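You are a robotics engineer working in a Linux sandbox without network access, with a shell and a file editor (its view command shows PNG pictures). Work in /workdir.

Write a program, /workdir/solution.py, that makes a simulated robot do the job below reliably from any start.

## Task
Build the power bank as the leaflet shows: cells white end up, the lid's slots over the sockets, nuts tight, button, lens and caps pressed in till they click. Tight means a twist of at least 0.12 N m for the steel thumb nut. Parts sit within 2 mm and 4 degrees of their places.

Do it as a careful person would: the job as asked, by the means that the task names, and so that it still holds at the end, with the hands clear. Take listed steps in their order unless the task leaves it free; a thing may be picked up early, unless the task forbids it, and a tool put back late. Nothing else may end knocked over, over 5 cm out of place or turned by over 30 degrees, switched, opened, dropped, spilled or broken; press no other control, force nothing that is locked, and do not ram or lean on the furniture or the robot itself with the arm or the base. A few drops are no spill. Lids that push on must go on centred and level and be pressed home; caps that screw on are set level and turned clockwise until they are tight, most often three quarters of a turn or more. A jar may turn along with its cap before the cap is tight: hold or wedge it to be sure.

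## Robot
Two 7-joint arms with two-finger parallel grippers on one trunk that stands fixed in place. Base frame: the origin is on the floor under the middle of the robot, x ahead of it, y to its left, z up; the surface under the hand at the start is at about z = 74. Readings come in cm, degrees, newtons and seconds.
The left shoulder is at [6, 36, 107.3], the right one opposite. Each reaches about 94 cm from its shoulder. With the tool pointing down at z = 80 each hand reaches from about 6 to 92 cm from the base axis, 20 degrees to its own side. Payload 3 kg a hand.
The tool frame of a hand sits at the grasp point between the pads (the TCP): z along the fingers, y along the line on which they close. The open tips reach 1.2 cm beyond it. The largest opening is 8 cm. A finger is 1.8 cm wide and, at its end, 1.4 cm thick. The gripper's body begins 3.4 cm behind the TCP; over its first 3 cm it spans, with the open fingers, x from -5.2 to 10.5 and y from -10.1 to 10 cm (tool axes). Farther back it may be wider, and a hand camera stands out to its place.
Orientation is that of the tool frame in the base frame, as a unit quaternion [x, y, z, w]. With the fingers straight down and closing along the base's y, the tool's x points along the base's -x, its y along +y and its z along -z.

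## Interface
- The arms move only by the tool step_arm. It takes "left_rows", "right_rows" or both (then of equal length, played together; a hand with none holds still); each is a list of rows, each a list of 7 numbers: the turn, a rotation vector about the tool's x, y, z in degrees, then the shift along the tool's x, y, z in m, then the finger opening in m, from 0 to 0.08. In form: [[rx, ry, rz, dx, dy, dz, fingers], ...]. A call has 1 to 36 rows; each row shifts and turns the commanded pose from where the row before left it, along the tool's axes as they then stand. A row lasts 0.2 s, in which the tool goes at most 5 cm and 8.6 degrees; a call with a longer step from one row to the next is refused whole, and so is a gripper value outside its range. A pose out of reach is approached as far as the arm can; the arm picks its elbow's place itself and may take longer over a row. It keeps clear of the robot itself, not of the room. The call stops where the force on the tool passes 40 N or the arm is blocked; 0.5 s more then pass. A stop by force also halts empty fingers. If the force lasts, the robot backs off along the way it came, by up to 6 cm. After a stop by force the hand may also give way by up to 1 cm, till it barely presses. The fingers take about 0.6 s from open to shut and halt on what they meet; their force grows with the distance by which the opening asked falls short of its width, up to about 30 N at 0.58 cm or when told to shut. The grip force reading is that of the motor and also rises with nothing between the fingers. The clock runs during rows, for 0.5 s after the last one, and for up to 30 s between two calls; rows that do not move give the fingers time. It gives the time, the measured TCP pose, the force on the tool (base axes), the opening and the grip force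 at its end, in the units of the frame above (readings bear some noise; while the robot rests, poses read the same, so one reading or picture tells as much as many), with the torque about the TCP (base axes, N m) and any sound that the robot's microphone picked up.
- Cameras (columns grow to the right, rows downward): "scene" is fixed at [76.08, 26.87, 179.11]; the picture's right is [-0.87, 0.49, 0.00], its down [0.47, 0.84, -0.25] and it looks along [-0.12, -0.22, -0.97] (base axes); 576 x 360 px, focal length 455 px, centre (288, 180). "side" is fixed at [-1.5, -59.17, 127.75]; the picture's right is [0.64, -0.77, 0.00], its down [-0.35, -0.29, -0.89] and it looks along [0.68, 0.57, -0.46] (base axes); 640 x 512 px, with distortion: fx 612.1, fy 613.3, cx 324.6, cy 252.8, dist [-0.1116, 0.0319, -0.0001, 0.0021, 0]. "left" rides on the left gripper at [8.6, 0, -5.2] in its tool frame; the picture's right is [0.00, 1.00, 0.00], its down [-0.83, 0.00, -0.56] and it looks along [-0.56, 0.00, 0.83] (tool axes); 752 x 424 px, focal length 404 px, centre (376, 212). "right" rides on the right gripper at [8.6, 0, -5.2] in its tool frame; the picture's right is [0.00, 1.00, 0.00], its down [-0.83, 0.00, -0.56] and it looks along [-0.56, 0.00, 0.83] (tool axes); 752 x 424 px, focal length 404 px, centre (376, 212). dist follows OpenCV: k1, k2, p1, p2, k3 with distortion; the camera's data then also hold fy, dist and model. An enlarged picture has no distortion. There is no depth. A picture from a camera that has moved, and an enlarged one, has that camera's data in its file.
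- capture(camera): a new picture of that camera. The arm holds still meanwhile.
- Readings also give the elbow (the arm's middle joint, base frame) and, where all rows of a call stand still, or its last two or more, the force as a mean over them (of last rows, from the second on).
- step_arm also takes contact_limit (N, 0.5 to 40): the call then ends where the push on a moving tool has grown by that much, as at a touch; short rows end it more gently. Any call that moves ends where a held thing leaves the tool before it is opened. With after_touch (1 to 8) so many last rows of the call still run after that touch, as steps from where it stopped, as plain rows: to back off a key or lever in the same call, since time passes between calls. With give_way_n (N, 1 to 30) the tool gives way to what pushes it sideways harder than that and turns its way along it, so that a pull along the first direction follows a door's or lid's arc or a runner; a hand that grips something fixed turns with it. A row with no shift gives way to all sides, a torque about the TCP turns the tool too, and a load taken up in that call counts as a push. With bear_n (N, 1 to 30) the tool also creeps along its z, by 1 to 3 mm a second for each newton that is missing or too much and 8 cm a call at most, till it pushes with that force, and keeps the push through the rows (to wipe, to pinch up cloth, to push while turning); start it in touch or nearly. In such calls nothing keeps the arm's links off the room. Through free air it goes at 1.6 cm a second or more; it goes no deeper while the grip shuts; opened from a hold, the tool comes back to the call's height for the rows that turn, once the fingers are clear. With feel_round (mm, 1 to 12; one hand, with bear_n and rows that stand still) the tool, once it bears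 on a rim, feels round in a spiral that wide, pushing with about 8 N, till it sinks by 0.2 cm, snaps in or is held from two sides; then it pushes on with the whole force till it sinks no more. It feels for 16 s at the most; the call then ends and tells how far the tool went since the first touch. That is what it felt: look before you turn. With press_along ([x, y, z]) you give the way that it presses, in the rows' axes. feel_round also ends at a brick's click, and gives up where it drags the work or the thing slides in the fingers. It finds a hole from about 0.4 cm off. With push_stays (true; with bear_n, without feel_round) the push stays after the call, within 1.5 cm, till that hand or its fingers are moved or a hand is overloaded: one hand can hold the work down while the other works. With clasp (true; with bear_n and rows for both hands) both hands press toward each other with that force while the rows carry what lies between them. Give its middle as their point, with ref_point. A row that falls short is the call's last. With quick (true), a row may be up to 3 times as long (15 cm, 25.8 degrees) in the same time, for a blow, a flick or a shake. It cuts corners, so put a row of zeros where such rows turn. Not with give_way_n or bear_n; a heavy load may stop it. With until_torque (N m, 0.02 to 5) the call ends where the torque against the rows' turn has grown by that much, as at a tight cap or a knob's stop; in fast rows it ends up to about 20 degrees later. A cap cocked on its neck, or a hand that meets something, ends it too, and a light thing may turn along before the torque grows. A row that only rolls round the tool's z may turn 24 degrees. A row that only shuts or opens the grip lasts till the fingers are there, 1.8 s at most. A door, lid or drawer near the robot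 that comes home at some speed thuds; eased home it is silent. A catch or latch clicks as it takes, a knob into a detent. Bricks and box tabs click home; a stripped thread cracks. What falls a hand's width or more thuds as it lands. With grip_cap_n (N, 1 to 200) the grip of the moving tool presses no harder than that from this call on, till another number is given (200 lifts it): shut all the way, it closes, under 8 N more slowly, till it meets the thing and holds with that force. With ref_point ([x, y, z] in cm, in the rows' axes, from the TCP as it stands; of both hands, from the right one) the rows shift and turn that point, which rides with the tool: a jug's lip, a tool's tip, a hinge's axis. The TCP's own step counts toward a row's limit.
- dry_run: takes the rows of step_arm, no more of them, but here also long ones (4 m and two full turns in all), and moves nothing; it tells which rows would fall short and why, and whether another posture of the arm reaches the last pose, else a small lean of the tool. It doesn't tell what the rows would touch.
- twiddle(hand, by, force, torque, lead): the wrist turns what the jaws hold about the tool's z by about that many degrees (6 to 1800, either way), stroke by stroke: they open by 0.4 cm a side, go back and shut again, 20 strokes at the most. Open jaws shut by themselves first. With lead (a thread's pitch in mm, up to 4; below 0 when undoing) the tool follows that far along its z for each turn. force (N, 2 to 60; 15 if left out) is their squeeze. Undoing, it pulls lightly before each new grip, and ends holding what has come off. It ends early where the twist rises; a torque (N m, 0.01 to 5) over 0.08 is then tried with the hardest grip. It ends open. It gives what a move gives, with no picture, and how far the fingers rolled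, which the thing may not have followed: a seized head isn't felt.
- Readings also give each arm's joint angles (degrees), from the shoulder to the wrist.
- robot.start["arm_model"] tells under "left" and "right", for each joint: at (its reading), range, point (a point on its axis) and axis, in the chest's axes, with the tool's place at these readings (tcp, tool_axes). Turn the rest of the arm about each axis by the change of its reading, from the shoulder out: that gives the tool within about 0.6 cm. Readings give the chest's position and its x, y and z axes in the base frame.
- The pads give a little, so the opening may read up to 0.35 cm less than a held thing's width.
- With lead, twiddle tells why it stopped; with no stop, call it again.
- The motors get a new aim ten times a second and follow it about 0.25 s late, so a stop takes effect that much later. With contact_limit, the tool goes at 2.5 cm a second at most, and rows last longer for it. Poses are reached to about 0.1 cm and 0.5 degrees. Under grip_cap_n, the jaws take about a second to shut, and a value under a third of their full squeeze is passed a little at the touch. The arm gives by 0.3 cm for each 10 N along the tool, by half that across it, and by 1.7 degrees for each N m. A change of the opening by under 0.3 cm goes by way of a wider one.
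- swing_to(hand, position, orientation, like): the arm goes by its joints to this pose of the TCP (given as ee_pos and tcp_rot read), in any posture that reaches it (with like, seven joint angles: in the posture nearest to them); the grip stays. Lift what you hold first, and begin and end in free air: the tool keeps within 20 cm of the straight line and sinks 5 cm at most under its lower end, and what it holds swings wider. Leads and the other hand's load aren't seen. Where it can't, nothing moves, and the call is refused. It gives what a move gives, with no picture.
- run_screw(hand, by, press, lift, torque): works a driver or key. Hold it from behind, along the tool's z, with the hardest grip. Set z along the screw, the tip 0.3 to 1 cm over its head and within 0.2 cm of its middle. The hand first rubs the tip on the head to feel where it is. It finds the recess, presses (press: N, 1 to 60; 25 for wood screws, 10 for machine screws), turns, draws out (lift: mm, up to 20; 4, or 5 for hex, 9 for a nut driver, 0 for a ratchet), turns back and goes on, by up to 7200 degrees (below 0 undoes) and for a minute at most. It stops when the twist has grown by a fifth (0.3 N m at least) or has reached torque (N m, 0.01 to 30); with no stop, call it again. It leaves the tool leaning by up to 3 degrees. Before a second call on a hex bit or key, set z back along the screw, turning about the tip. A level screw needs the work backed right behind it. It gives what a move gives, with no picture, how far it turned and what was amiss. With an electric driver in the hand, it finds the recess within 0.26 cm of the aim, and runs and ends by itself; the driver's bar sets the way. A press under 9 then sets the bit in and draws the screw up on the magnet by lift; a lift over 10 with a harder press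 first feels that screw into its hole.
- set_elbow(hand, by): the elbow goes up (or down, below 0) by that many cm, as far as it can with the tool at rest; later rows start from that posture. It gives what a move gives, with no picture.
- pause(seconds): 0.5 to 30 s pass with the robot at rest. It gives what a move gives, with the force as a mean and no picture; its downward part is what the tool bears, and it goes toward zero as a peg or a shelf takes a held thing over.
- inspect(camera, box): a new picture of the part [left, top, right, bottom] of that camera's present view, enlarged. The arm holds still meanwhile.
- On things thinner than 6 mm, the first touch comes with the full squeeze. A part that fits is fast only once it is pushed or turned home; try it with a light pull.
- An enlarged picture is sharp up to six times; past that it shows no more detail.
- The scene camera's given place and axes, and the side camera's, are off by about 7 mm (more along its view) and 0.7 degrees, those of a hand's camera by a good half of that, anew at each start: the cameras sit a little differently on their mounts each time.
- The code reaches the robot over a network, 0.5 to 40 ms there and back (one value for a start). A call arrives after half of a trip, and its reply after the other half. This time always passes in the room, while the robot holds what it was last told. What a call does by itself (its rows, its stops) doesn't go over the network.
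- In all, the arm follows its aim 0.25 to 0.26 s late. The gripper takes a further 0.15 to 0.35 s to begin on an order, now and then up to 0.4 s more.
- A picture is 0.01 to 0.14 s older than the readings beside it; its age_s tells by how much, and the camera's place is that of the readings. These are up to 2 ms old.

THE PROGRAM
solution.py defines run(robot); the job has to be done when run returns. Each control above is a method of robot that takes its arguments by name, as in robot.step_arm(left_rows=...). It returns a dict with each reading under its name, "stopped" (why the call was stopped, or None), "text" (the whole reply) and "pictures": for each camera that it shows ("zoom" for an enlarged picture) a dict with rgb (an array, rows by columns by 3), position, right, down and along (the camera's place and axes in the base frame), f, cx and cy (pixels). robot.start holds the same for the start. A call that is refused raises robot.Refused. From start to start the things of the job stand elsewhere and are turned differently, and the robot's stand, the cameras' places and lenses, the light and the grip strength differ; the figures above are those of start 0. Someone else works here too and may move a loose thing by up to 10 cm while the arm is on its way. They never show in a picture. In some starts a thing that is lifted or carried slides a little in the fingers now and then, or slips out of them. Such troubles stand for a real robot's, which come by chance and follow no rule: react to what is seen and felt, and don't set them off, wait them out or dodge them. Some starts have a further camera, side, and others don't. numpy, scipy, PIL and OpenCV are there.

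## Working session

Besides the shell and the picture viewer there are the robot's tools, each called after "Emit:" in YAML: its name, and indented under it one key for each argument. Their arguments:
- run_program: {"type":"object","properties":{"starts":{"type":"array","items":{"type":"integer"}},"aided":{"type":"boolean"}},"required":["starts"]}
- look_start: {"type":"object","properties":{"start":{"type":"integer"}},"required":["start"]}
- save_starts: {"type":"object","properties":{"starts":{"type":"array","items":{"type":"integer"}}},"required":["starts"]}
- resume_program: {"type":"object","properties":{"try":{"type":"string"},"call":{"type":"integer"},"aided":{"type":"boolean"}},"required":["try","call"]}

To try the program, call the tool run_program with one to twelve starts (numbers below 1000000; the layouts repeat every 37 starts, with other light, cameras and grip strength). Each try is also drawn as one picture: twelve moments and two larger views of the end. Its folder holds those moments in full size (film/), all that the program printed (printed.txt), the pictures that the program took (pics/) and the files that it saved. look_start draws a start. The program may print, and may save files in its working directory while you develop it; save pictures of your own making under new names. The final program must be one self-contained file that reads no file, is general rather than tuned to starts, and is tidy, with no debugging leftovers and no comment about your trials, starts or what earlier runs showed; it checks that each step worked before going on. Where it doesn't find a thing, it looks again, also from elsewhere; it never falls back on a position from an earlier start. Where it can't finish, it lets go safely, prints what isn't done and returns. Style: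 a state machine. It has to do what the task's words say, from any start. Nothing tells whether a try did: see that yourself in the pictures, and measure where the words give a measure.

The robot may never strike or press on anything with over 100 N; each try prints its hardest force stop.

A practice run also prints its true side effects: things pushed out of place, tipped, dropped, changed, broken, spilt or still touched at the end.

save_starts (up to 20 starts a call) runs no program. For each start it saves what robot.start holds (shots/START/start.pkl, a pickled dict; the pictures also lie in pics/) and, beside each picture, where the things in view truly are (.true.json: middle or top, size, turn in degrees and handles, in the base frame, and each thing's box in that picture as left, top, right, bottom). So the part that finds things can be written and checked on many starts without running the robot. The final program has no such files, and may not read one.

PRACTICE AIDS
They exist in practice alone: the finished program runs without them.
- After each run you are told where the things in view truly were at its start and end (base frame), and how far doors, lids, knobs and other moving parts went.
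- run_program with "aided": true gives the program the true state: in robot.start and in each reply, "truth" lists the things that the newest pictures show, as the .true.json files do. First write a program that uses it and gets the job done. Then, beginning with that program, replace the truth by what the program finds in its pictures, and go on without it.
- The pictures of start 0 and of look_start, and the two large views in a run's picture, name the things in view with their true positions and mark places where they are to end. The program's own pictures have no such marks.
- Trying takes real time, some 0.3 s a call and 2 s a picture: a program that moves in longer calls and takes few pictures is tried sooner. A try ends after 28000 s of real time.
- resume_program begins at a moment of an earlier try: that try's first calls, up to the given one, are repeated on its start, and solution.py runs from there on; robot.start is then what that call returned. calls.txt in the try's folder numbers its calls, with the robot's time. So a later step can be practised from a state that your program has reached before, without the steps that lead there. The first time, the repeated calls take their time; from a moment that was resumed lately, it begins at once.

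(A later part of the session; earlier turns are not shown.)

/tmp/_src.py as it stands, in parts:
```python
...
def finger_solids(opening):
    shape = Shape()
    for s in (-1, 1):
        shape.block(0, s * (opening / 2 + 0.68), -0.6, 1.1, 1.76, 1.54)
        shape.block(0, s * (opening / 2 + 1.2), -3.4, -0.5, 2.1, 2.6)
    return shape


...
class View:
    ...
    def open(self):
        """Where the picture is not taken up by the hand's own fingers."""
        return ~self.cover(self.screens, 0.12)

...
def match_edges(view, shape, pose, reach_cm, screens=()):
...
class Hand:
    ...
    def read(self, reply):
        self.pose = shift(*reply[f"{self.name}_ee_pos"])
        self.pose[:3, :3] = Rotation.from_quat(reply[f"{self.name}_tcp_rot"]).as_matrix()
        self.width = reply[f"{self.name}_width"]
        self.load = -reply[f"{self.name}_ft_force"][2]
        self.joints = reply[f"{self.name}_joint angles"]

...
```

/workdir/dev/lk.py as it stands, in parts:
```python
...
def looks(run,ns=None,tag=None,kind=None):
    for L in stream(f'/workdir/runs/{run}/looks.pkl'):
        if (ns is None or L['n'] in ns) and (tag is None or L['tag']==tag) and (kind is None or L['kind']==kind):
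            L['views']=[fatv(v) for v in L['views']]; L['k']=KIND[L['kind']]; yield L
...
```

Emit:
run_program:
  starts: [311,312,313,314,315,316,317,318]
  aided: true

```text
start 311: the program ran to its end; ended at 1739 s after 1114 calls; force stops 0; side effects: none; picture: runs/050_start311/film.png
truly, at the start (base frame, cm): lithium cell middle [61.5, 18.0, 77.2], turned 99.0 degrees; lithium cell middle [69.8, 14.1, 77.6], turned -54.0 degrees; lithium cell middle [69.0, 9.8, 77.6], turned -7.0 degrees; lithium cell middle [68.2, 5.5, 77.6], turned 40.0 degrees; lithium cell middle [82.5, 21.3, 77.2], turned 111.0 degrees; lithium cell middle [74.6, 13.2, 77.6], turned 134.0 degrees; lithium cell middle [73.7, 8.9, 77.6], turned -179.0 degrees; lithium cell middle [84.2, 0.7, 77.2], turned -144.0 degrees; upright charging board middle [86.2, -27.0, 77.4], turned -90.0 degrees; contact bar middle [66.0, -20.8, 75.5], turned -59.0 degrees; contact bar middle [61.6, -47.7, 74.4], turned 35.0 degrees; socket board middle [77.5, -27.0, 76.7], turned -90.0 degrees; aluminium sleeve middle [86.0, 11.4, 77.9], turned -131.0 degrees; power bank lid middle [84.5, -41.0, 76.5], turned -90.0 degrees; steel thumb nut middle [55.7, -21.3, 74.6], turned -179.0 degrees; steel thumb nut middle [64.8, -38.0, 74.6], turned -3.0 degrees
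truly, at the end (base frame, cm): lithium cell middle [80.7, -6.8, 78.3], turned 9.0 degrees; lithium cell middle [77.4, -6.8, 78.3], turned -88.0 degrees; lithium cell middle [80.7, -8.9, 78.3], turned 5.0 degrees; lithium cell middle [80.7, -13.1, 78.3], turned -9.0 degrees; lithium cell middle [77.4, -8.9, 78.3], turned 67.0 degrees; lithium cell middle [77.4, -13.1, 78.3], turned 100.0 degrees; lithium cell middle [80.7, -11.0, 78.3], turned -124.0 degrees; lithium cell middle [77.4, -11.0, 78.3], turned -88.0 degrees; upright charging board middle [79.1, -10.0, 78.1], turned -90.0 degrees; contact bar middle [77.4, -10.0, 81.4], turned -90.0 degrees; contact bar middle [80.7, -10.0, 81.4], turned 90.0 degrees; socket board middle [79.0, -10.0, 82.4], turned -90.0 degrees; aluminium sleeve middle [79.1, -10.0, 79.0], turned -90.0 degrees; power bank lid middle [79.0, -10.0, 83.2], turned -90.0 degrees; steel thumb nut middle [79.0, -6.2, 84.2], turned 144.0 degrees; steel thumb nut middle [79.0, -13.8, 84.2], turned 20.0 degrees
The power bank is built.
judge
1739s calls 1113 cpu 114 MB 412; #167 the right hand was stopped on its way: stopped in row 21 (right hand): the ; #434 the cell didn't get down to the table; #441 the cell didn't get down to the table; #448 the cell didn't get down to the table; #455 the cell didn't get down to the table; #462 the cell didn't get down to the table; #467 the cell didn't get down to the table; #472 the right hand was stopped on its way: stopped in row 7 (right hand): the h

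start 312: the program ran to its end; ended at 1367 s after 798 calls; force stops 0; side effects: none; picture: runs/050_start312/film.png
truly, at the start (base frame, cm): lithium cell middle [46.2, 34.4, 77.2], turned 115.0 degrees; lithium cell middle [42.5, 27.7, 77.2], turned -7.0 degrees; lithium cell middle [60.3, 25.4, 77.6], turned 5.0 degrees; lithium cell middle [60.4, 21.0, 77.6], turned 52.0 degrees; lithium cell middle [52.9, 32.1, 77.2], turned 5.0 degrees; lithium cell middle [74.7, 24.4, 77.2], turned -90.0 degrees; lithium cell middle [65.1, 25.5, 77.6], turned -167.0 degrees; lithium cell middle [79.3, 16.4, 77.2], turned 116.0 degrees; upright charging board middle [76.2, -12.0, 77.4], turned -90.0 degrees; contact bar middle [56.7, -19.2, 75.8], turned 132.0 degrees; contact bar middle [48.7, -26.7, 74.4], turned 11.0 degrees; socket board middle [67.5, -12.0, 76.7], turned -90.0 degrees; aluminium sleeve middle [79.7, 38.4, 77.9], turned -168.0 degrees; power bank lid middle [74.5, -26.0, 76.5], turned -90.0 degrees; steel thumb nut middle [85.5, -23.4, 74.6], turned 180.0 degrees; steel thumb nut middle [59.0, 9.0, 74.6], turned -132.0 degrees
truly, at the end (base frame, cm): lithium cell middle [70.6, 1.8, 78.3], turned 160.0 degrees; lithium cell middle [70.7, 8.1, 78.3], turned 23.0 degrees; lithium cell middle [67.4, 6.1, 78.3], turned -12.0 degrees; lithium cell middle [67.3, 1.9, 78.3], turned 96.0 degrees; lithium cell middle [70.7, 6.0, 78.3], turned -41.0 degrees; lithium cell middle [70.7, 3.9, 78.3], turned -122.0 degrees; lithium cell middle [67.4, 4.0, 78.3], turned 174.0 degrees; lithium cell middle [67.4, 8.2, 78.3], turned 175.0 degrees; upright charging board middle [69.1, 5.0, 78.1], turned -91.0 degrees; contact bar middle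 [70.7, 4.9, 81.4], turned 89.0 degrees; contact bar middle [67.4, 5.0, 81.4], turned 89.0 degrees; socket board middle [69.0, 5.0, 82.4], turned -90.0 degrees; aluminium sleeve middle [69.0, 5.0, 79.0], turned 89.0 degrees; power bank lid middle [69.0, 5.0, 83.2], turned -90.0 degrees; steel thumb nut middle [69.0, 1.2, 84.2], turned -151.0 degrees; steel thumb nut middle [69.0, 8.8, 84.2], turned 169.0 degrees
The power bank is built.
judge
1367s calls 797 cpu 64 MB 381

start 313: the program ran to its end; ended at 2029 s after 1251 calls; force stops 0; side effects: pb lens is still touched; picture: runs/050_start313/film.png
truly, at the start (base frame, cm): lithium cell middle [70.5, 28.6, 77.2], turned -141.0 degrees; lithium cell middle [59.9, 5.8, 77.2], turned 69.0 degrees; lithium cell middle [65.6, 10.8, 77.6], turned 4.0 degrees; lithium cell middle [65.6, 6.4, 77.6], turned 51.0 degrees; lithium cell middle [80.0, 6.8, 77.2], turned 99.0 degrees; lithium cell middle [86.8, 15.2, 77.2], turned 5.0 degrees; lithium cell middle [70.8, -0.5, 77.2], turned 69.0 degrees; lithium cell middle [84.3, -7.6, 77.2], turned -130.0 degrees; upright charging board middle [81.2, -27.0, 77.4], turned -90.0 degrees; contact bar middle [58.2, -44.5, 75.1], turned -63.0 degrees; contact bar middle [87.5, -24.0, 74.4], turned 97.0 degrees; socket board middle [72.5, -27.0, 76.7], turned -90.0 degrees; aluminium sleeve middle [49.1, -5.6, 77.9], turned 170.0 degrees; power bank lid middle [79.5, -41.0, 76.5], turned -90.0 degrees; steel thumb nut middle [64.5, -27.9, 76.0], turned 95.0 degrees; steel thumb nut middle [53.7, -20.2, 74.6], turned 140.0 degrees
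truly, at the end (base frame, cm): lithium cell middle [72.4, -6.9, 78.3], turned -97.0 degrees; lithium cell middle [75.6, -13.2, 78.3], turned 8.0 degrees; lithium cell middle [75.6, -11.1, 78.3], turned 2.0 degrees; lithium cell middle [75.7, -9.0, 78.3], turned 65.0 degrees; lithium cell middle [72.3, -13.2, 78.3], turned 113.0 degrees; lithium cell middle [72.4, -9.0, 78.3], turned -83.0 degrees; lithium cell middle [75.6, -6.9, 78.3], turned -10.0 degrees; lithium cell middle [72.4, -11.1, 78.3], turned 156.0 degrees; upright charging board middle [73.9, -10.0, 78.1], turned -91.0 degrees; contact bar middle [75.6, -10.0, 81.4], turned -91.0 degrees; contact bar middle [72.4, -10.0, 81.4], turned -91.0 degrees; socket board middle [74.0, -10.0, 82.4], turned -91.0 degrees; aluminium sleeve middle [74.0, -10.0, 79.0], turned 89.0 degrees; power bank lid middle [74.0, -10.0, 83.2], turned -90.0 degrees; steel thumb nut middle [74.0, -13.8, 84.2], turned 62.0 degrees; steel thumb nut middle [74.0, -6.2, 84.2], turned 120.0 degrees
ry: return f()
                ~^^
  File "solution.py", line 2319, in hand_over
    free.move(free.aim @ shift(0, 0, -1.5), pace=0.5, rest=0)
    ~~~~~~~~~^^^^^^^^^^^^^^^^^^^^^^^^^^^^^^^^^^^^^^^^^^^^^^^^
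  File "solution.py", line 846, in move
    return self.rig.play({self: poses + [poses[-1] if poses else self.aim] * rest}, **options)
           ~~~~~~~~~~~~~^^^^^^^^^^^^^^^^^^^^^^^^^^^^^^^^^^^^^^^^^^^^^^^^^^^^^^^^^^^^^^^^^^^^^^
  File "solution.py", line 925, in play
    stopped = self.call("step_arm", **rows, **options)["stopped"]
              ~~~~~~~~~^^^^^^^^^^^^^^^^^^^^^^^^^^^^^^^
  File "solution.py", line 909, in call
    reply = getattr(self.robot, control)(**arguments)
  File "solution.py", line 2633, in f
    if time.time()-T0>CUT*60: raise TimeoutError('real-time cut-off')
                              ^^^^^^^^^^^^^^^^^^^^^^^^^^^^^^^^^^^^^^^
TimeoutError: real-time cut-off

2029s calls 1252 cpu 136 MB 449; #494 the contact bar lies otherwise than it was thought to; #640 the right hand was stopped on its way: stopped in row 1 (right hand): the h; #755 the right hand didn't get hold of the contact bar; #811 the right hand didn't get hold of the contact bar; #869 the right hand didn't get hold of the contact bar

start 314: the program ran to its end; ended at 1536 s after 872 calls; force stops 0; side effects: none; picture: runs/050_start314/film.png
truly, at the start (base frame, cm): lithium cell middle [47.5, 32.7, 77.2], turned -51.0 degrees; lithium cell middle [62.0, 28.2, 77.6], turned -43.0 degrees; lithium cell middle [51.3, 23.3, 77.2], turned 123.0 degrees; lithium cell middle [55.7, 13.4, 77.2], turned -63.0 degrees; lithium cell middle [71.1, 40.8, 77.2], turned 156.0 degrees; lithium cell middle [66.8, 28.2, 77.6], turned 145.0 degrees; lithium cell middle [66.8, 23.8, 77.6], turned -168.0 degrees; lithium cell middle [77.3, 21.0, 77.2], turned 117.0 degrees; upright charging board middle [76.2, -12.0, 77.4], turned -90.0 degrees; contact bar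 middle [79.1, 4.0, 74.4], turned 128.0 degrees; contact bar middle [46.4, -13.8, 74.4], turned -63.0 degrees; socket board middle [67.5, -12.0, 76.7], turned -90.0 degrees; aluminium sleeve middle [77.6, 27.5, 77.9], turned 9.0 degrees; power bank lid middle [74.5, -26.0, 76.5], turned -90.0 degrees; steel thumb nut middle [73.7, -3.4, 74.6], turned -147.0 degrees; steel thumb nut middle [41.5, -24.1, 74.6], turned 61.0 degrees
truly, at the end (base frame, cm): lithium cell middle [70.6, 3.9, 78.3], turned -102.0 degrees; lithium cell middle [67.4, 6.0, 78.3], turned -61.0 degrees; lithium cell middle [70.7, 8.1, 78.3], turned 138.0 degrees; lithium cell middle [70.6, 1.8, 78.3], turned -124.0 degrees; lithium cell middle [70.6, 6.0, 78.3], turned 104.0 degrees; lithium cell middle [67.3, 3.9, 78.3], turned 116.0 degrees; lithium cell middle [67.3, 1.8, 78.3], turned -124.0 degrees; lithium cell middle [67.4, 8.1, 78.3], turned 42.0 degrees; upright charging board middle [69.0, 4.9, 78.1], turned -91.0 degrees; contact bar middle [70.6, 5.0, 81.4], turned -91.0 degrees; contact bar middle [67.4, 5.0, 81.4], turned -91.0 degrees; socket board middle [69.0, 5.0, 82.4], turned -91.0 degrees; aluminium sleeve middle [69.0, 4.9, 79.0], turned -90.0 degrees; power bank lid middle [69.0, 4.9, 83.2], turned -90.0 degrees; steel thumb nut middle [69.0, 1.2, 84.2], turned 135.0 degrees; steel thumb nut middle [69.0, 8.8, 84.2], turned 55.0 degrees
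The power bank is built.
judge
1536s calls 871 cpu 60 MB 384

start 315: the program ran to its end; ended at 1350 s after 764 calls; force stops 0; side effects: none; picture: runs/050_start315/film.png
truly, at the start (base frame, cm): lithium cell middle [57.1, 29.0, 77.2], turned 167.0 degrees; lithium cell middle [65.5, 21.7, 77.6], turned -43.0 degrees; lithium cell middle [54.6, 8.5, 77.2], turned 101.0 degrees; lithium cell middle [52.7, 1.7, 77.2], turned 116.0 degrees; lithium cell middle [77.7, 36.0, 77.2], turned 50.0 degrees; lithium cell middle [77.2, 29.2, 77.2], turned 19.0 degrees; lithium cell middle [70.3, 17.3, 77.6], turned -168.0 degrees; lithium cell middle [70.3, 12.9, 77.6], turned -121.0 degrees; upright charging board middle [78.1, -20.3, 77.4], turned -98.0 degrees; contact bar middle [57.3, -31.9, 75.8], turned 117.0 degrees; contact bar middle [59.2, -14.6, 75.8], turned -106.0 degrees; socket board middle [69.5, -19.0, 76.7], turned -98.0 degrees; aluminium sleeve middle [48.4, 28.3, 77.9], turned -84.0 degrees; power bank lid middle [74.4, -33.9, 76.5], turned -98.0 degrees; steel thumb nut middle [61.1, -6.1, 74.6], turned -87.0 degrees; steel thumb nut middle [70.1, -25.9, 76.0], turned 162.0 degrees
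truly, at the end (base frame, cm): lithium cell middle [72.4, 3.1, 78.3], turned -132.0 degrees; lithium cell middle [72.4, 1.0, 78.3], turned -56.0 degrees; lithium cell middle [75.7, -3.2, 78.3], turned 41.0 degrees; lithium cell middle [75.7, -1.1, 78.3], turned 116.0 degrees; lithium cell middle [75.7, 3.1, 78.3], turned 66.0 degrees; lithium cell middle [75.6, 1.1, 78.3], turned -26.0 degrees; lithium cell middle [72.4, -3.2, 78.3], turned -123.0 degrees; lithium cell middle [72.4, -1.1, 78.3], turned -136.0 degrees; upright charging board middle [74.0, 0.0, 78.1], turned -90.0 degrees; contact bar middle [72.4, 0.0, 81.4], turned 90.0 degrees; contact bar middle [75.6, 0.0, 81.4], turned -90.0 degrees; socket board middle [74.0, 0.0, 82.4], turned -90.0 degrees; aluminium sleeve middle [74.0, 0.0, 79.0], turned -90.0 degrees; power bank lid middle [74.1, 0.0, 83.2], turned -90.0 degrees; steel thumb nut middle [74.0, 3.8, 84.2], turned -79.0 degrees; steel thumb nut middle [74.0, -3.8, 84.2], turned 139.0 degrees
The power bank is built.
judge
1350s calls 763 cpu 62 MB 371

start 316: the program ran to its end; ended at 1784 s after 1070 calls; force stops 0; side effects: none; picture: runs/050_start316/film.png
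truly, at the start (base frame, cm): lithium cell middle [60.0, 23.8, 77.2], turned -166.0 degrees; lithium cell middle [65.6, 15.2, 77.6], turned -43.0 degrees; lithium cell middle [55.0, 6.6, 77.2], turned 46.0 degrees; lithium cell middle [65.6, 6.4, 77.6], turned 51.0 degrees; lithium cell middle [55.0, 25.0, 77.2], turned 76.0 degrees; lithium cell middle [82.9, 17.3, 77.2], turned -132.0 degrees; lithium cell middle [70.4, 10.8, 77.6], turned -168.0 degrees; lithium cell middle [70.4, 6.4, 77.6], turned -121.0 degrees; upright charging board middle [85.6, -29.5, 77.4], turned -96.0 degrees; contact bar middle [68.6, -19.4, 74.4], turned 8.0 degrees; contact bar middle [56.7, -40.4, 74.4], turned -131.0 degrees; socket board middle [77.0, -28.6, 76.7], turned -96.0 degrees; aluminium sleeve middle [82.7, 7.0, 77.9], turned 62.0 degrees; power bank lid middle [82.4, -43.3, 76.5], turned -96.0 degrees; steel thumb nut middle [75.9, -54.1, 74.9], turned 39.0 degrees; steel thumb nut middle [71.8, -50.1, 74.8], turned -36.0 degrees
truly, at the end (base frame, cm): lithium cell middle [75.7, -11.0, 78.3], turned -121.0 degrees; lithium cell middle [72.4, -13.2, 78.3], turned -148.0 degrees; lithium cell middle [75.7, -6.8, 78.3], turned -44.0 degrees; lithium cell middle [75.7, -8.9, 78.3], turned 81.0 degrees; lithium cell middle [75.7, -13.1, 78.3], turned 16.0 degrees; lithium cell middle [72.4, -11.1, 78.3], turned -176.0 degrees; lithium cell middle [72.4, -8.9, 78.3], turned 162.0 degrees; lithium cell middle [72.4, -6.8, 78.3], turned 179.0 degrees; upright charging board middle [74.0, -10.0, 78.1], turned -90.0 degrees; contact bar middle [75.7, -9.9, 81.4], turned 90.0 degrees; contact bar middle [72.4, -10.0, 81.4], turned -90.0 degrees; socket board middle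 [74.1, -10.0, 82.4], turned -90.0 degrees; aluminium sleeve middle [74.0, -9.9, 79.0], turned 90.0 degrees; power bank lid middle [74.1, -10.0, 83.2], turned -90.0 degrees; steel thumb nut middle [74.0, -13.8, 84.2], turned -98.0 degrees; steel thumb nut middle [74.0, -6.2, 84.2], turned -83.0 degrees
The power bank is built.
judge
1784s calls 1069 cpu 155 MB 477; #409 the charging board lies otherwise than it was thought to; #480 the socket board lies otherwise than it was thought to; #511 the left hand didn't get hold of the sleeve; #601 the left hand didn't get hold of the sleeve; #650 the left hand didn't get hold of the sleeve

start 317: the program ran to its end; ended at 2069 s after 1365 calls; force stops 0; side effects: none; picture: runs/050_start317/film.png
truly, at the start (base frame, cm): lithium cell middle [82.5, 27.6, 77.2], turned 16.0 degrees; lithium cell middle [55.0, 10.8, 77.2], turned -149.0 degrees; lithium cell middle [71.9, 10.2, 77.6], turned 17.0 degrees; lithium cell middle [64.1, 3.9, 77.2], turned -100.0 degrees; lithium cell middle [89.8, 8.0, 77.2], turned -69.0 degrees; lithium cell middle [75.6, 15.6, 77.6], turned 158.0 degrees; lithium cell middle [76.6, 11.3, 77.6], turned -155.0 degrees; lithium cell middle [90.7, -11.9, 77.2], turned 59.0 degrees; upright charging board middle [86.2, -27.0, 77.4], turned -90.0 degrees; contact bar middle [57.4, -31.0, 74.4], turned -162.0 degrees; contact bar middle [53.3, -13.9, 74.4], turned -7.0 degrees; socket board middle [77.5, -27.0, 76.7], turned -90.0 degrees; aluminium sleeve middle [64.7, -13.9, 77.9], turned 84.0 degrees; power bank lid middle [84.5, -41.0, 76.5], turned -90.0 degrees; steel thumb nut middle [84.5, -32.4, 76.0], turned 176.0 degrees; steel thumb nut middle [81.3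, -53.7, 74.6], turned 165.0 degrees
truly, at the end (base frame, cm): lithium cell middle [77.4, -6.9, 78.3], turned 61.0 degrees; lithium cell middle [80.7, -6.9, 78.3], turned 105.0 degrees; lithium cell middle [80.7, -9.0, 78.3], turned 64.0 degrees; lithium cell middle [80.7, -13.2, 78.3], turned -130.0 degrees; lithium cell middle [77.4, -9.0, 78.3], turned -169.0 degrees; lithium cell middle [77.4, -13.2, 78.3], turned 39.0 degrees; lithium cell middle [80.7, -11.1, 78.3], turned -108.0 degrees; lithium cell middle [77.4, -11.1, 78.3], turned -58.0 degrees; upright charging board middle [79.1, -10.0, 78.1], turned -90.0 degrees; contact bar middle [80.7, -10.0, 81.4], turned -90.0 degrees; contact bar middle [77.4, -10.0, 81.4], turned -90.0 degrees; socket board middle [79.0, -10.0, 82.4], turned -90.0 degrees; aluminium sleeve middle [79.0, -10.0, 79.0], turned 90.0 degrees; power bank lid middle [79.1, -10.1, 83.2], turned -90.0 degrees; steel thumb nut middle [79.0, -13.8, 84.2], turned 152.0 degrees; steel thumb nut middle [79.0, -6.2, 84.2], turned 156.0 degrees
e 2146, in survey
    self.pictures = self.photograph_table()
                    ~~~~~~~~~~~~~~~~~~~~~^^
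  File "solution.py", line 2004, in photograph_table
    pictures.append((hand, hand.picture(), [hand.picture(np.r_[c, c + 0.56 * size]) for c in corners]))
                           ~~~~~~~~~~~~^^
  File "solution.py", line 2703, in _picture2
    v=_pic2(self,box); RECENT.append(v); del RECENT[:-4]; return v
  File "solution.py", line 2562, in _picture
    v=_pic(self,box); v.width=self.width; return v
  File "solution.py", line 884, in picture
    picture = self.rig.robot.capture(camera=self.name)["pictures"][self.name]
              ~~~~~~~~~~~~~~~~~~~~~~^^^^^^^^^^^^^^^^^^
  File "solution.py", line 2633, in f
    if time.time()-T0>CUT*60: raise TimeoutError('real-time cut-off')
                              ^^^^^^^^^^^^^^^^^^^^^^^^^^^^^^^^^^^^^^^
TimeoutError: real-time cut-off

2069s calls 1365 cpu 247 MB 370; #582 the socket board lies otherwise than it was thought to; #643 the lid lies otherwise than it was thought to; #707 the nut lies otherwise than it was thought to; #800 the left hand was stopped on its way: the arm fell short; #1006 no lens is to be seen; #1105 no lens is to be seen; #1220 no lens is to be seen; #1337 no lens is to be seen

start 318: the program ran to its end; ended at 1533 s after 874 calls; force stops 0; side effects: none; picture: runs/050_start318/film.png
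truly, at the start (base frame, cm): lithium cell middle [50.8, 16.7, 77.2], turned 123.0 degrees; lithium cell middle [52.5, 10.9, 77.2], turned -70.0 degrees; lithium cell middle [60.6, 5.8, 77.6], turned 4.0 degrees; lithium cell middle [60.6, 1.4, 77.6], turned 51.0 degrees; lithium cell middle [79.7, 19.4, 77.2], turned -164.0 degrees; lithium cell middle [76.8, 9.6, 77.2], turned -16.0 degrees; lithium cell middle [65.4, 5.8, 77.6], turned -168.0 degrees; lithium cell middle [77.1, -13.4, 77.2], turned -2.0 degrees; upright charging board middle [76.2, -32.0, 77.4], turned -90.0 degrees; contact bar middle [82.8, -54.6, 74.4], turned 107.0 degrees; contact bar middle [54.8, -25.7, 75.4], turned -60.0 degrees; socket board middle [67.5, -32.0, 76.7], turned -90.0 degrees; aluminium sleeve middle [57.0, -14.6, 77.9], turned 171.0 degrees; power bank lid middle [74.5, -46.0, 76.5], turned -90.0 degrees; steel thumb nut middle [56.1, -6.6, 74.6], turned -55.0 degrees; steel thumb nut middle [45.6, -32.0, 74.6], turned 107.0 degrees
truly, at the end (base frame, cm): lithium cell middle [70.6, -18.1, 78.3], turned 63.0 degrees; lithium cell middle [70.6, -11.8, 78.3], turned -160.0 degrees; lithium cell middle [67.4, -18.2, 78.3], turned -71.0 degrees; lithium cell middle [67.3, -11.9, 78.3], turned -10.0 degrees; lithium cell middle [67.4, -14.0, 78.3], turned 166.0 degrees; lithium cell middle [67.4, -16.1, 78.3], turned -47.0 degrees; lithium cell middle [70.7, -16.0, 78.3], turned -138.0 degrees; lithium cell middle [70.6, -13.9, 78.3], turned 35.0 degrees; upright charging board middle [69.0, -15.0, 78.1], turned -90.0 degrees; contact bar middle [70.7, -15.0, 81.4], turned 90.0 degrees; contact bar middle [67.4, -15.0, 81.4], turned -90.0 degrees; socket board middle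 [69.0, -15.0, 82.4], turned -90.0 degrees; aluminium sleeve middle [69.0, -15.0, 79.0], turned -90.0 degrees; power bank lid middle [69.0, -15.0, 83.2], turned -90.0 degrees; steel thumb nut middle [69.0, -18.8, 84.2], turned -140.0 degrees; steel thumb nut middle [69.0, -11.2, 84.2], turned 84.0 degrees
The power bank is built.
judge
1533s calls 873 cpu 72 MB 365; #640 the right hand was stopped on its way: stopped in row 19 (right hand): the
```

```bash
cd /workdir && export OMP_NUM_THREADS=1; W=150 dev/ev 050_start311 150 560 | grep -v "hand cell\|place " | cut -c1-200| head -70
```

```text
 look#155 examine nut score 0.87 moved [0.02 0.03 0.01 -0.01 0. -0. ]
 route ('lens', '-z', ([87.95, -15.61, 74.75])) pickRt17y30o2.40^0.00c4.0 > put_downRt7y75o2.40^0.00c3.3
 look#158 hover lens score 0.91 moved [0.03 -0.04 0. -0.01 -0. -0.01]
 route ('lens', '-z', ([52. , -4. , 74.75])) put_downRt17y75o2.40^0.00c3.6
== #165 250s put_down cell(0)
 #167 255s step R21 51.95,-4.22,5.42 err[0.02 0.03 0.1 ] F[0.1 0.3 -0.2] w0.0  @row 21: the held thing left the tool
!! SETBACK the right hand was stopped on its way: @row 21: the held thing left the tool
== #167 255s recover cell(0)
== #205 272s take_stock cell(0)
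 stock lid+z@84.6,-41.0:0.95 cont+z~15@66.0,-20.8:0.92 cell+z@82.6,21.2:0.91 cell+z@61.5,18.0:0.88 char+z@86.2,-27.0:0.87 cell+z@84.2,0.7:0.83 cont+z@
 look#214 examine lens score 0.91 moved [0.03 0.03 0.02 0.02 -0.02 0. ]
 route ('cell', '+z', ([61.54, 18.04, 77.25])) pickRt7y75o3.22^0.00c0.8 > carryRt7y-15o3.22^0.05c1.7
 look#217 hover cell score 0.99 moved [0.03 -0.09 -0.04 0.03 -0.04 -0.18]
 route ('cell', '+z', ([80.66, -6.85, 78.31])) carryRt7y-15o3.22^0.10c1.8
 route ('cell', '+z', ([68.31, 5.45, 77.63])) pickRt0y79o3.22^0.00c0.9 > carryRt0y30o3.22^0.00c1.0
 look#240 hover cell score 0.99 moved [-0.09 -0.02 -0. 0.01 0.01 0.01]
 route ('cell', '+z', ([80.67, -13.15, 78.32])) carryRt0y30o3.22^0.00c1.0
 route ('cell', '+z', ([69.14, 9.78, 77.64])) pickRt7y79o3.22^0.00c1.8 > carryRt7y90o3.22^0.00c1.4
 look#263 hover cell score 0.96 moved [-0.07 0.03 -0. 0.01 -0.02 -0.09]
 route ('cell', '+z', ([80.67, -8.95, 78.32])) carryRt7y90o3.22^0.00c1.4
 route ('cell', '+z', ([73.85, 8.9 , 77.64])) pickRt8y34o3.22^0.00c2.3 > carryRt0y90o3.22^0.00c1.2
 look#285 hover cell score 1.00 moved [-0.11 -0.02 -0.01 -0.04 -0.02 -0.16]
 route ('cell', '+z', ([80.67, -11.05, 78.32])) carryRt7y90o3.22^0.26c1.9
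 route ('cell', '+z', ([69.97, 14.09, 77.65])) pickRt8y49o3.22^0.00c2.6 > carryRt7y15o3.22^0.00c0.5
 look#305 hover cell score 1.00 moved [-0.13 0. -0.03 0.03 0.03 0.34]
 route ('cell', '+z', ([77.36, -6.86, 78.31])) carryRt8y15o3.22^0.00c0.5
 route ('cell', '+z', ([74.67, 13.2 , 77.65])) pickRt17y34o3.22^0.00c3.0 > carryRt7y0o3.22^0.00c0.6
 look#333 hover cell score 1.00 moved [-0.1 0.04 -0.03 0.02 0.01 0.04]
 route ('cell', '+z', ([77.37, -13.16, 78.32])) carryRt16y0o3.22^0.00c0.9
 route ('cell', '+z', ([82.63, 21.23, 77.26])) pickLt0y-60o3.22^0.00c0.9 > put_downLt0y-90o3.22^0.00c3.0 > pickRt0y75o3.22^0.00c0.8 > carryRt0y60o3.22
 look#366 hover cell score 0.99 moved [-0.06 0.11 -0.02 0.01 -0.04 -0.07]
 route ('cell', '+z', ([50. , -6. , 77.25])) put_downLt0y-90o3.22^0.00c3.0 > pickRt0y75o3.22^0.00c0.8 > carryRt0y60o3.22^1.25c3.6
== #372 501s put_down cell(6)
 route ('cell', '+z', ([50.01, -5.89, 77.25])) pickRt0y75o3.22^0.00c0.8 > carryRt0y60o3.22^1.25c3.6
 look#388 hover cell score 1.00 moved [-0.06 -0.1 -0.03 0.03 -0.01 -0. ]
 route ('cell', '+z', ([77.37, -8.96, 78.31])) carryRt0y60o3.22^1.21c3.5
 route ('cell', '+z', ([84.15, 0.67, 77.21])) pickRt23y15o3.22^0.00c3.0 > put_downRt15y75o3.22^0.00c3.5 > pickRt0y75o3.22^0.00c0.8 > carryRt0y75o3.22^
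 look#410 hover cell score 1.00 moved [0.13 0.04 0.02 -0.05 -0.01 0.27]
 route ('cell', '+z', ([77.37, -11.06, 78.32])) carryRt23y-60o2.72^1.46c5.8
 as thought 0.56 SLID
== #420 564s measure cell(7)
 look#427 two cell score 0.74 moved [0.13 -0.49 0.32 -0.6 -0.14 0.18]
 as thought 0.30 True in tool [-0.15 -0.01 -0.58 0.58 -0.19 -0.23]
 route ('cell', '+z', ([50. , -6. , 77.25])) put_downRt23y75o3.22^0.00c3.8 > pickRt0y75o3.22^0.00c0.8 > carryRt0y75o3.22^1.25c3.4
== #430 578s put_down cell(7)
!! SETBACK the cell didn't get down to the table
== #434 584s recover cell(7)
 route ('cell', '+z', ([52. , 12. , 77.25])) put_downRt23y90o3.22^0.00c3.8 > pickRt0y90o3.22^0.00c0.8 > carryRt0y75o3.22^1.25c3.4
== #435 586s put_down cell(7)
!! SETBACK the cell didn't get down to the table
== #441 593s recover cell(7)
 route ('cell', '+z', ([47. , -24. , 77.25])) put_downRt23y60o3.22^0.00c3.8 > pickRt0y60o3.22^0.00c0.8 > carryRt0y75o3.22^1.25c3.4
== #442 594s put_down cell(7)
!! SETBACK the cell didn't get down to the table
== #448 601s recover cell(7)
 route ('cell', '+z', ([40. , 5. , 77.25])) put_downRt23y90o3.22^0.00c3.9 > pickRt0y90o3.22^0.00c0.8 > carryRt0y75o3.22^1.25c3.4
== #449 603s put_down cell(7)
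!! SETBACK the cell didn't get down to the table
== #455 610s recover cell(7)
 route ('cell', '+z', ([40. , 21. , 77.25])) put_downRt23y45o3.22^0.00c4.1 > pickRt0y105o3.22^0.00c0.8 > carryRt0y75o3.22^1.25c3.4
== #456 611s put_down cell(7)
!! SETBACK the cell didn't get down to the table
== #462 618s recover cell(7)
 route ('cell', '+z', ([61. , 21. , 77.25])) put_downRt23y90o3.22^0.00c3.8 > pickRt2y90o3.22^0.00c2.0 > carryRt0y75o3.22^1.25c3.4
== #463 620s put_down cell(7)
!! SETBACK the cell didn't get down to the table
== #467 624s recover cell(7)
 route ('cell', '+z', ([40. , -13. , 77.25])) put_downRt23y15o3.22^0.00c4.1 > pickRt0y75o3.22^0.00c0.8 > carryRt0y75o3.22^1.25c3.4
== #468 626s put_down cell(7)
 #472 633s step R8 39.92,-12.90,11.47 err[0.12 0.15 2.87] F[1. 1.4 0.8] w0.08  @row 7: the held thing left the tool
```

```bash
cd /workdir && export OMP_NUM_THREADS=1; W=190 dev/lg 050_start311 410 442 | cut -c1-190 | grep -v "^=="; W=190 dev/lg 050_start311 462 473 | cut -c1-190| grep -v "^=="; python3 dev/lk.py 050_start311:420,427; ls runs/050_start311/film
```

```text
 look#410 hover cell score 1.00 moved [0.13 0.04 0.02 -0.05 -0.01 0.27]
 #411 551s step R3 84.01,0.59,10.12 err[-0.04 -0.03 -0.08] F[-0.1 0. -0. ] w3.22 q31,69,-11,50,10,38,8 
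 #412 553s step R8 84.01,0.60,6.58 err[-0.04 -0.02 -0.03] F[0.7 -0.3 0.7] w3.22 q31,74,-11,46,9,37,8 cl4.0 
 #413 555s step R5 83.99,0.71,6.14 err[-0.06 0.09 0.03] F[-0.2 -0.2 0.1] w3.22 q31,75,-11,45,9,38,9 cl4.0 
 #414 556s step R2 84.01,0.60,6.18 err[-0.04 -0.02 0.07] F[0.1 0.3 -0.6] w3.22 q31,75,-11,46,9,37,9 cl4.0 
 #415 557s step R1 84.01,0.57,6.17 err[-0.04 -0.05 0.06] F[-0. 0.1 -0. ] w1.77 q30,75,-10,46,10,37,8 {'grip_cap_n': 25.0} 
 #416 558s step R3 84.02,0.56,7.31 err[-0.03 -0.06 -0. ] F[-0.1 -1.2 0.7] w1.74 q31,73,-10,48,10,37,8 
 #417 559s step R2 84.03,0.53,10.08 err[-0.02 -0.09 -0.12] F[-0.2 -1. -0.3] w1.67 q31,69,-10,50,9,38,8 
 route ('cell', '+z', ([77.37, -11.06, 78.32])) carryRt23y-60o2.72^1.46c5.8
 #419 564s step R20 77.18,-10.98,14.92 err[-0.04 -0.18 0. ] F[-0.1 0. -0.5] w1.67 q50,55,-37,76,8,55,81 
 look#420 hand cell score 0.91 moved [-0.06 -0.08 0.36 -1.63 0.16 -0. ]
 as thought 0.56 SLID
 #422 568s step R19 52.03,-2.16,18.04 err[0.03 -0.16 0.04] F[-0. -0.2 -0.4] w1.67 q30,14,0,130,77,39,-14 
 #423 571s swin L0 50.88,9.96,22.99 err[8.88 -38.04 -11.01] F[-0.4 0.3 0.2] w3.22 q8,1,14,138,65,43,-118 
 #425 573s step L5 50.88,9.94,23.01 err[0.05 0. -0. ] F[-0. -0.1 0. ] w7.96 q8,1,14,138,65,43,-118 
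 look#427 two cell score 0.74 moved [0.13 -0.49 0.32 -0.6 -0.14 0.18]
 as thought 0.30 True in tool [-0.15 -0.01 -0.58 0.58 -0.19 -0.23]
 #428 577s swin L0 42.01,48.06,33.98 err[-8.82 38.12 10.97] F[-0.5 -0.3 0.4] w7.96 q-18,-30,0,147,0,63,-18 
 #430 578s step L5 42.03,48.03,33.97 err[0.03 0.03 -0.03] F[-0.3 -0.2 -0.2] w7.96 q-18,-30,0,147,0,63,-19 
 route ('cell', '+z', ([50. , -6. , 77.25])) put_downRt23y75o3.22^0.00c3.8 > pickRt0y75o3.22^0.00c0.8 > carryRt0y75o3.22^1.25c3.4
 #432 583s step R20 49.81,-6.33,8.58 err[-0.13 -0.13 -0.02] F[0.2 -0.2 -0.8] w1.71 q32,21,5,135,64,14,-99 
 look#433 hand cell score 0.88 moved [0.02 0.06 -0. 0.5 -0.16 -0. ]
 as thought 0.88 
 #434 584s step R5 49.93,-6.29,7.30 err[-0.01 -0.09 1.1 ] F[0. -0.5 -0.2] w1.71 q31,23,6,134,66,13,-102 cl4.0 @row 5: TOUCH
!! SETBACK the cell didn't get down to the table
 #435 586s step R5 49.99,-6.40,14.50 err[0.06 -0.11 0. ] F[-0.6 0.7 0.1] w1.71 q34,12,1,138,51,20,-87 
 route ('cell', '+z', ([52. , 12. , 77.25])) put_downRt23y90o3.22^0.00c3.8 > pickRt0y90o3.22^0.00c0.8 > carryRt0y75o3.22^1.25c3.4
 #436 587s step R3 50.12,-6.32,20.61 err[0.19 -0.03 0.01] F[0. -0.2 -1. ] w1.71 q35,4,-2,139,39,26,-75 
 #437 589s swin R0 50.97,2.81,20.57 err[1.04 9.1 -0.03] F[0.3 0.4 -0.1] w1.71 q16,13,24,128,24,26,-65 
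 #439 591s step R10 52.08,11.63,8.67 err[0.09 -0.16 0.07] F[0.4 0.1 -1.1] w1.71 q23,38,22,112,15,18,-64 
 look#440 hand cell score 0.87 moved [-0.03 0.04 0. 0.33 0.38 0. ]
 as thought 0.87 
 #441 593s step R5 51.96,11.75,7.56 err[-0.03 -0.04 1.36] F[0.3 0.8 0.3] w1.71 q24,39,22,112,14,17,-64 cl4.0 @row 4: TOUCH
!! SETBACK the cell didn't get down to the table
 #442 594s step R5 51.97,11.74,14.47 err[0.01 -0.01 -0.03] F[-0.2 -0.1 -0.4] w1.71 q22,31,24,113,15,24,-62 
 route ('cell', '+z', ([47. , -24. , 77.25])) put_downRt23y60o3.22^0.00c3.8 > pickRt0y60o3.22^0.00c0.8 > carryRt0y75o3.22^1.25c3.4
 #462 618s step R5 39.83,20.78,7.56 err[-0.02 -0.08 1.36] F[-0.8 -0.3 0.1] w1.71 q67,37,-8,116,-7,5,24 cl4.0 @row 4: TOUCH
!! SETBACK the cell didn't get down to the table
 #463 620s step R5 39.96,20.89,14.59 err[0.13 0.11 0.09] F[-0.2 -0.3 -0.4] w1.71 q67,28,-8,118,-8,12,23 
 route ('cell', '+z', ([61. , 21. , 77.25])) put_downRt23y90o3.22^0.00c3.8 > pickRt2y90o3.22^0.00c2.0 > carryRt0y75o3.22^1.25c3.4
 #465 623s step R14 61.09,20.85,8.63 err[0.1 0.06 0.03] F[0.1 0.1 -0.8] w1.71 q27,58,23,75,-2,36,-51 
 look#466 hand cell score 0.87 moved [-0.1 -0.03 0. -0.34 1.23 -0. ]
 as thought 0.87 
 #467 624s step R5 61.14,20.87,7.55 err[0.15 0.08 1.35] F[0.1 -0.1 -0.4] w1.71 q27,60,23,74,-2,35,-52 cl4.0 @row 4: TOUCH
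!! SETBACK the cell didn't get down to the table
 #468 626s step R5 61.01,20.85,14.47 err[-0.13 -0.02 -0.03] F[0.1 0.2 -0.5] w1.71 q26,52,24,77,-1,39,-50 
 route ('cell', '+z', ([40. , -13. , 77.25])) put_downRt23y15o3.22^0.00c4.1 > pickRt0y75o3.22^0.00c0.8 > carryRt0y75o3.22^1.25c3.4
 #469 627s step R3 60.93,20.69,20.53 err[-0.21 -0.18 -0.13] F[0.1 -0.4 -0.2] w1.71 q25,47,25,77,0,44,-49 
 #470 630s swin R0 39.82,-13.08,20.64 err[-21.32 -33.95 -0.02] F[-0.4 1. -0.7] w1.71 q18,-17,16,166,-15,9,34 
 #472 633s step R8 39.92,-12.90,11.47 err[0.12 0.15 2.87] F[1. 1.4 0.8] w0.08 q-77,-14,107,164,-34,-13,54 @row 7: the held thing left the tool
!! SETBACK the right hand was stopped on its way: @row 7: the held thing left the tool
 #473 634s step R3 39.89,-13.09,14.58 err[-0.03 -0.19 0.08] F[-0.9 0.1 0.7] w0.08 q-40,-9,69,165,-38,-5,54 
00_0s.png
01_48s.png
02_125s.png
03_185s.png
04_270s.png
05_420s.png
06_577s.png
07_888s.png
08_1080s.png
09_1273s.png
10_1617s.png
11_1739s.png
```

View /workdir/v/a.png

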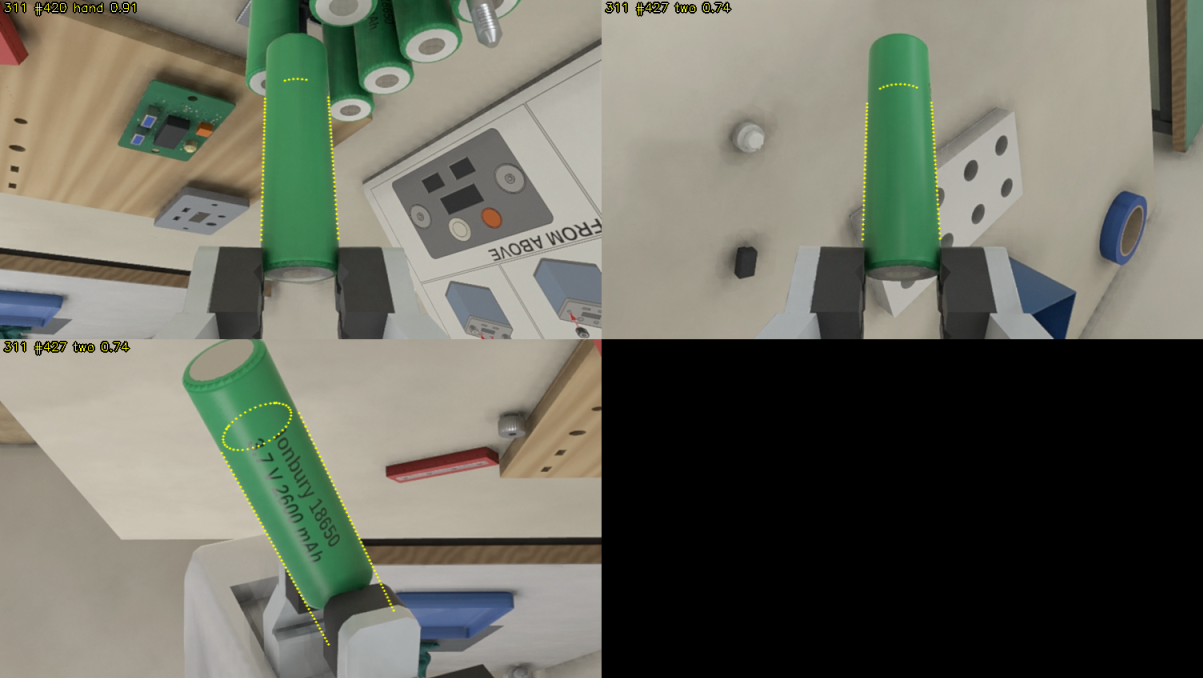

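```bash
cd /workdir && export OMP_NUM_THREADS=1; cat > /tmp/t4.py <<'E'
exec(open('/workdir/dev/lk.py').read().split("if __name__")[0])
def ways(views,shape,pose,screens,w=.04):
    ms=[match_edges(v,shape,pose,2*w,screens) for v in views]
    hits=np.concatenate([m.weights*(np.abs(m.misses)<max(1.2,w*m.scale)) for m in ms])
    hold=np.vstack([(m.by_thing[:,:3]/m.scale)**2 for m in ms])
    return hits.sum()/max(len(hits),20), (hits@hold+.5)/(hold.sum(0)+1)
R={}
for run in sorted(os.listdir('runs')):
    if run<'044' or not os.path.exists(f'runs/{run}/looks.pkl'): continue
    for L in looks(run):
        if L['tag'] not in('hand','two'): continue
        V=L['views']; scr=[(finger_solids(V[0].width),V[0].tool)]
        s,w=ways(V,L['k'].shape,L['after'],scr); R.setdefault((L['kind'],L['tag']),[]).append((s,w.min(),run[-3:],L['n']))
for k,v in sorted(R.items()):
    a=np.array([x[:2] for x in v]); print(k,len(v),'plain',np.percentile(a[:,0],[0,10,50]).round(2),'min',np.percentile(a[:,1],[0,10,50]).round(2),[f'{x[2]}#{x[3]}:{x[0]:.2f}/{x[1]:.2f}' for x in sorted(v,key=lambda x:x[1])[:3] if x[1]<.55])
E
timeout 550 python3 /tmp/t4.py; grep -h "in tool" runs/04[0-9]*/log.txt runs/05*/log.txt | awk -F'[][]' '{split($2,a," "); if (a[1]^2+a[3]^2>0.06 || a[5]^2>36) print}' | cut -c1-100 | head -40
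```

```text
('button', 'hand') 21 plain [0.8  0.83 0.91] min [0.72 0.77 0.85] []
('button', 'two') 21 plain [0.84 0.9  0.93] min [0.71 0.86 0.9 ] []
('cap', 'hand') 59 plain [0.21 0.31 0.93] min [0.02 0.08 0.88] ['309#829:0.30/0.02', '316#1001:0.31/0.03', '298#769:0.36/0.03']
('cap', 'two') 20 plain [0.72 0.77 0.86] min [0.46 0.69 0.82] ['305#807:0.72/0.46', '309#874:0.78/0.55']
('cell', 'hand') 215 plain [0.69 0.9  0.98] min [0.01 0.5  0.93] ['311#342:0.80/0.01', '302#419:0.74/0.04', '311#466:0.87/0.07']
('cell', 'two') 15 plain [0.74 0.8  0.94] min [0.19 0.35 0.88] ['311#427:0.74/0.19', '302#442:0.80/0.35', '302#225:0.80/0.35']
('charging board', 'hand') 23 plain [0.76 0.83 0.88] min [0.11 0.24 0.37] ['311#584:0.84/0.11', '299#377:0.84/0.21', '300#376:0.82/0.23']
('contact bar', 'hand') 52 plain [0.82 0.88 0.93] min [0.36 0.53 0.72] ['302#692:0.89/0.36', '315#393:0.88/0.48', '306#410:0.85/0.49']
('contact bar', 'two') 2 plain [0.97 0.97 0.98] min [0.88 0.88 0.91] []
('lens', 'hand') 20 plain [0.31 0.66 0.72] min [0.26 0.52 0.64] ['302#935:0.31/0.26', '311#942:0.66/0.50', '318#729:0.63/0.53']
('lens', 'two') 20 plain [0.77 0.78 0.81] min [0.73 0.74 0.76] []
('lid', 'hand') 23 plain [0.87 0.9  0.94] min [0.72 0.73 0.86] []
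('nut', 'hand') 57 plain [0.06 0.76 0.94] min [0.05 0.72 0.92] ['307#625:0.06/0.05', '307#924:0.29/0.29']
('nut', 'two') 9 plain [0.43 0.59 0.87] min [0.37 0.57 0.83] ['307#931:0.43/0.37']
('sleeve', 'hand') 31 plain [0.14 0.65 0.77] min [0.1  0.6  0.75] ['307#555:0.14/0.10', '316#703:0.20/0.19', '304#515:0.38/0.28']
('sleeve', 'two') 4 plain [0.78 0.78 0.79] min [0.7  0.71 0.74] []
('socket board', 'hand') 23 plain [0.88 0.89 0.92] min [0.7  0.81 0.84] []
  as thought 0.40 True in tool [-0.06  0.01  0.38  0.05 -2.28 -0.02]
  as thought 0.57 True in tool [ 0.06 -0.    1.07  1.16 -0.31 -0.01]
  as thought 0.15 True in tool [-0.05 -0.    0.27 -0.    0.55 -0.02]
  as thought 0.64 True in tool [-0.02  0.    1.21  0.11  0.23 -0.  ]
  as thought 0.74 True in tool [ 0.03 -0.    0.28 -0.01 -0.06  0.  ]
  as thought 0.66 True in tool [ 0.05 -0.    1.22  0.64  0.2  -0.  ]
  as thought 0.74 True in tool [ 0.03 -0.    0.33 -0.03 -0.1  -0.  ]
  as thought 0.62 True in tool [-0.    0.01  1.24 -0.44 -0.01 -0.  ]
  as thought 0.64 True in tool [ 0.16  0.03 -0.08  2.03 -7.22 -0.38]
  as thought 0.32 True in tool [ 0.03  0.    1.15  0.02 -0.14 -0.  ]
  as thought 0.39 True in tool [-0.03  0.02  0.31 -4.5  -1.21 -0.04]
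  as thought 0.71 True in tool [ 0.    0.01  0.9  -0.01 -0.2   0.  ]
  as thought 0.59 True in tool [-0.24  0.02  0.08 -1.69 -0.09  4.48]
  as thought 0.20 True in tool [-0.12  0.02  0.24 -0.08  1.31  0.33]
  as thought 0.68 True in tool [-0.01  0.01  0.38  0.18  0.19  0.02]
  as thought 0.30 True in tool [-0.15 -0.01 -0.58  0.58 -0.19 -0.23]
  as thought 0.68 True in tool [-0.09  0.02  1.25 -1.11 -0.12  0.02]
```

```bash
cd /workdir && export OMP_NUM_THREADS=1; python3 dev/lk.py 050_start311:342 044_start302:419,442,225 049_start309:829 050_start316:1001,703
```

```text
(no output)
```

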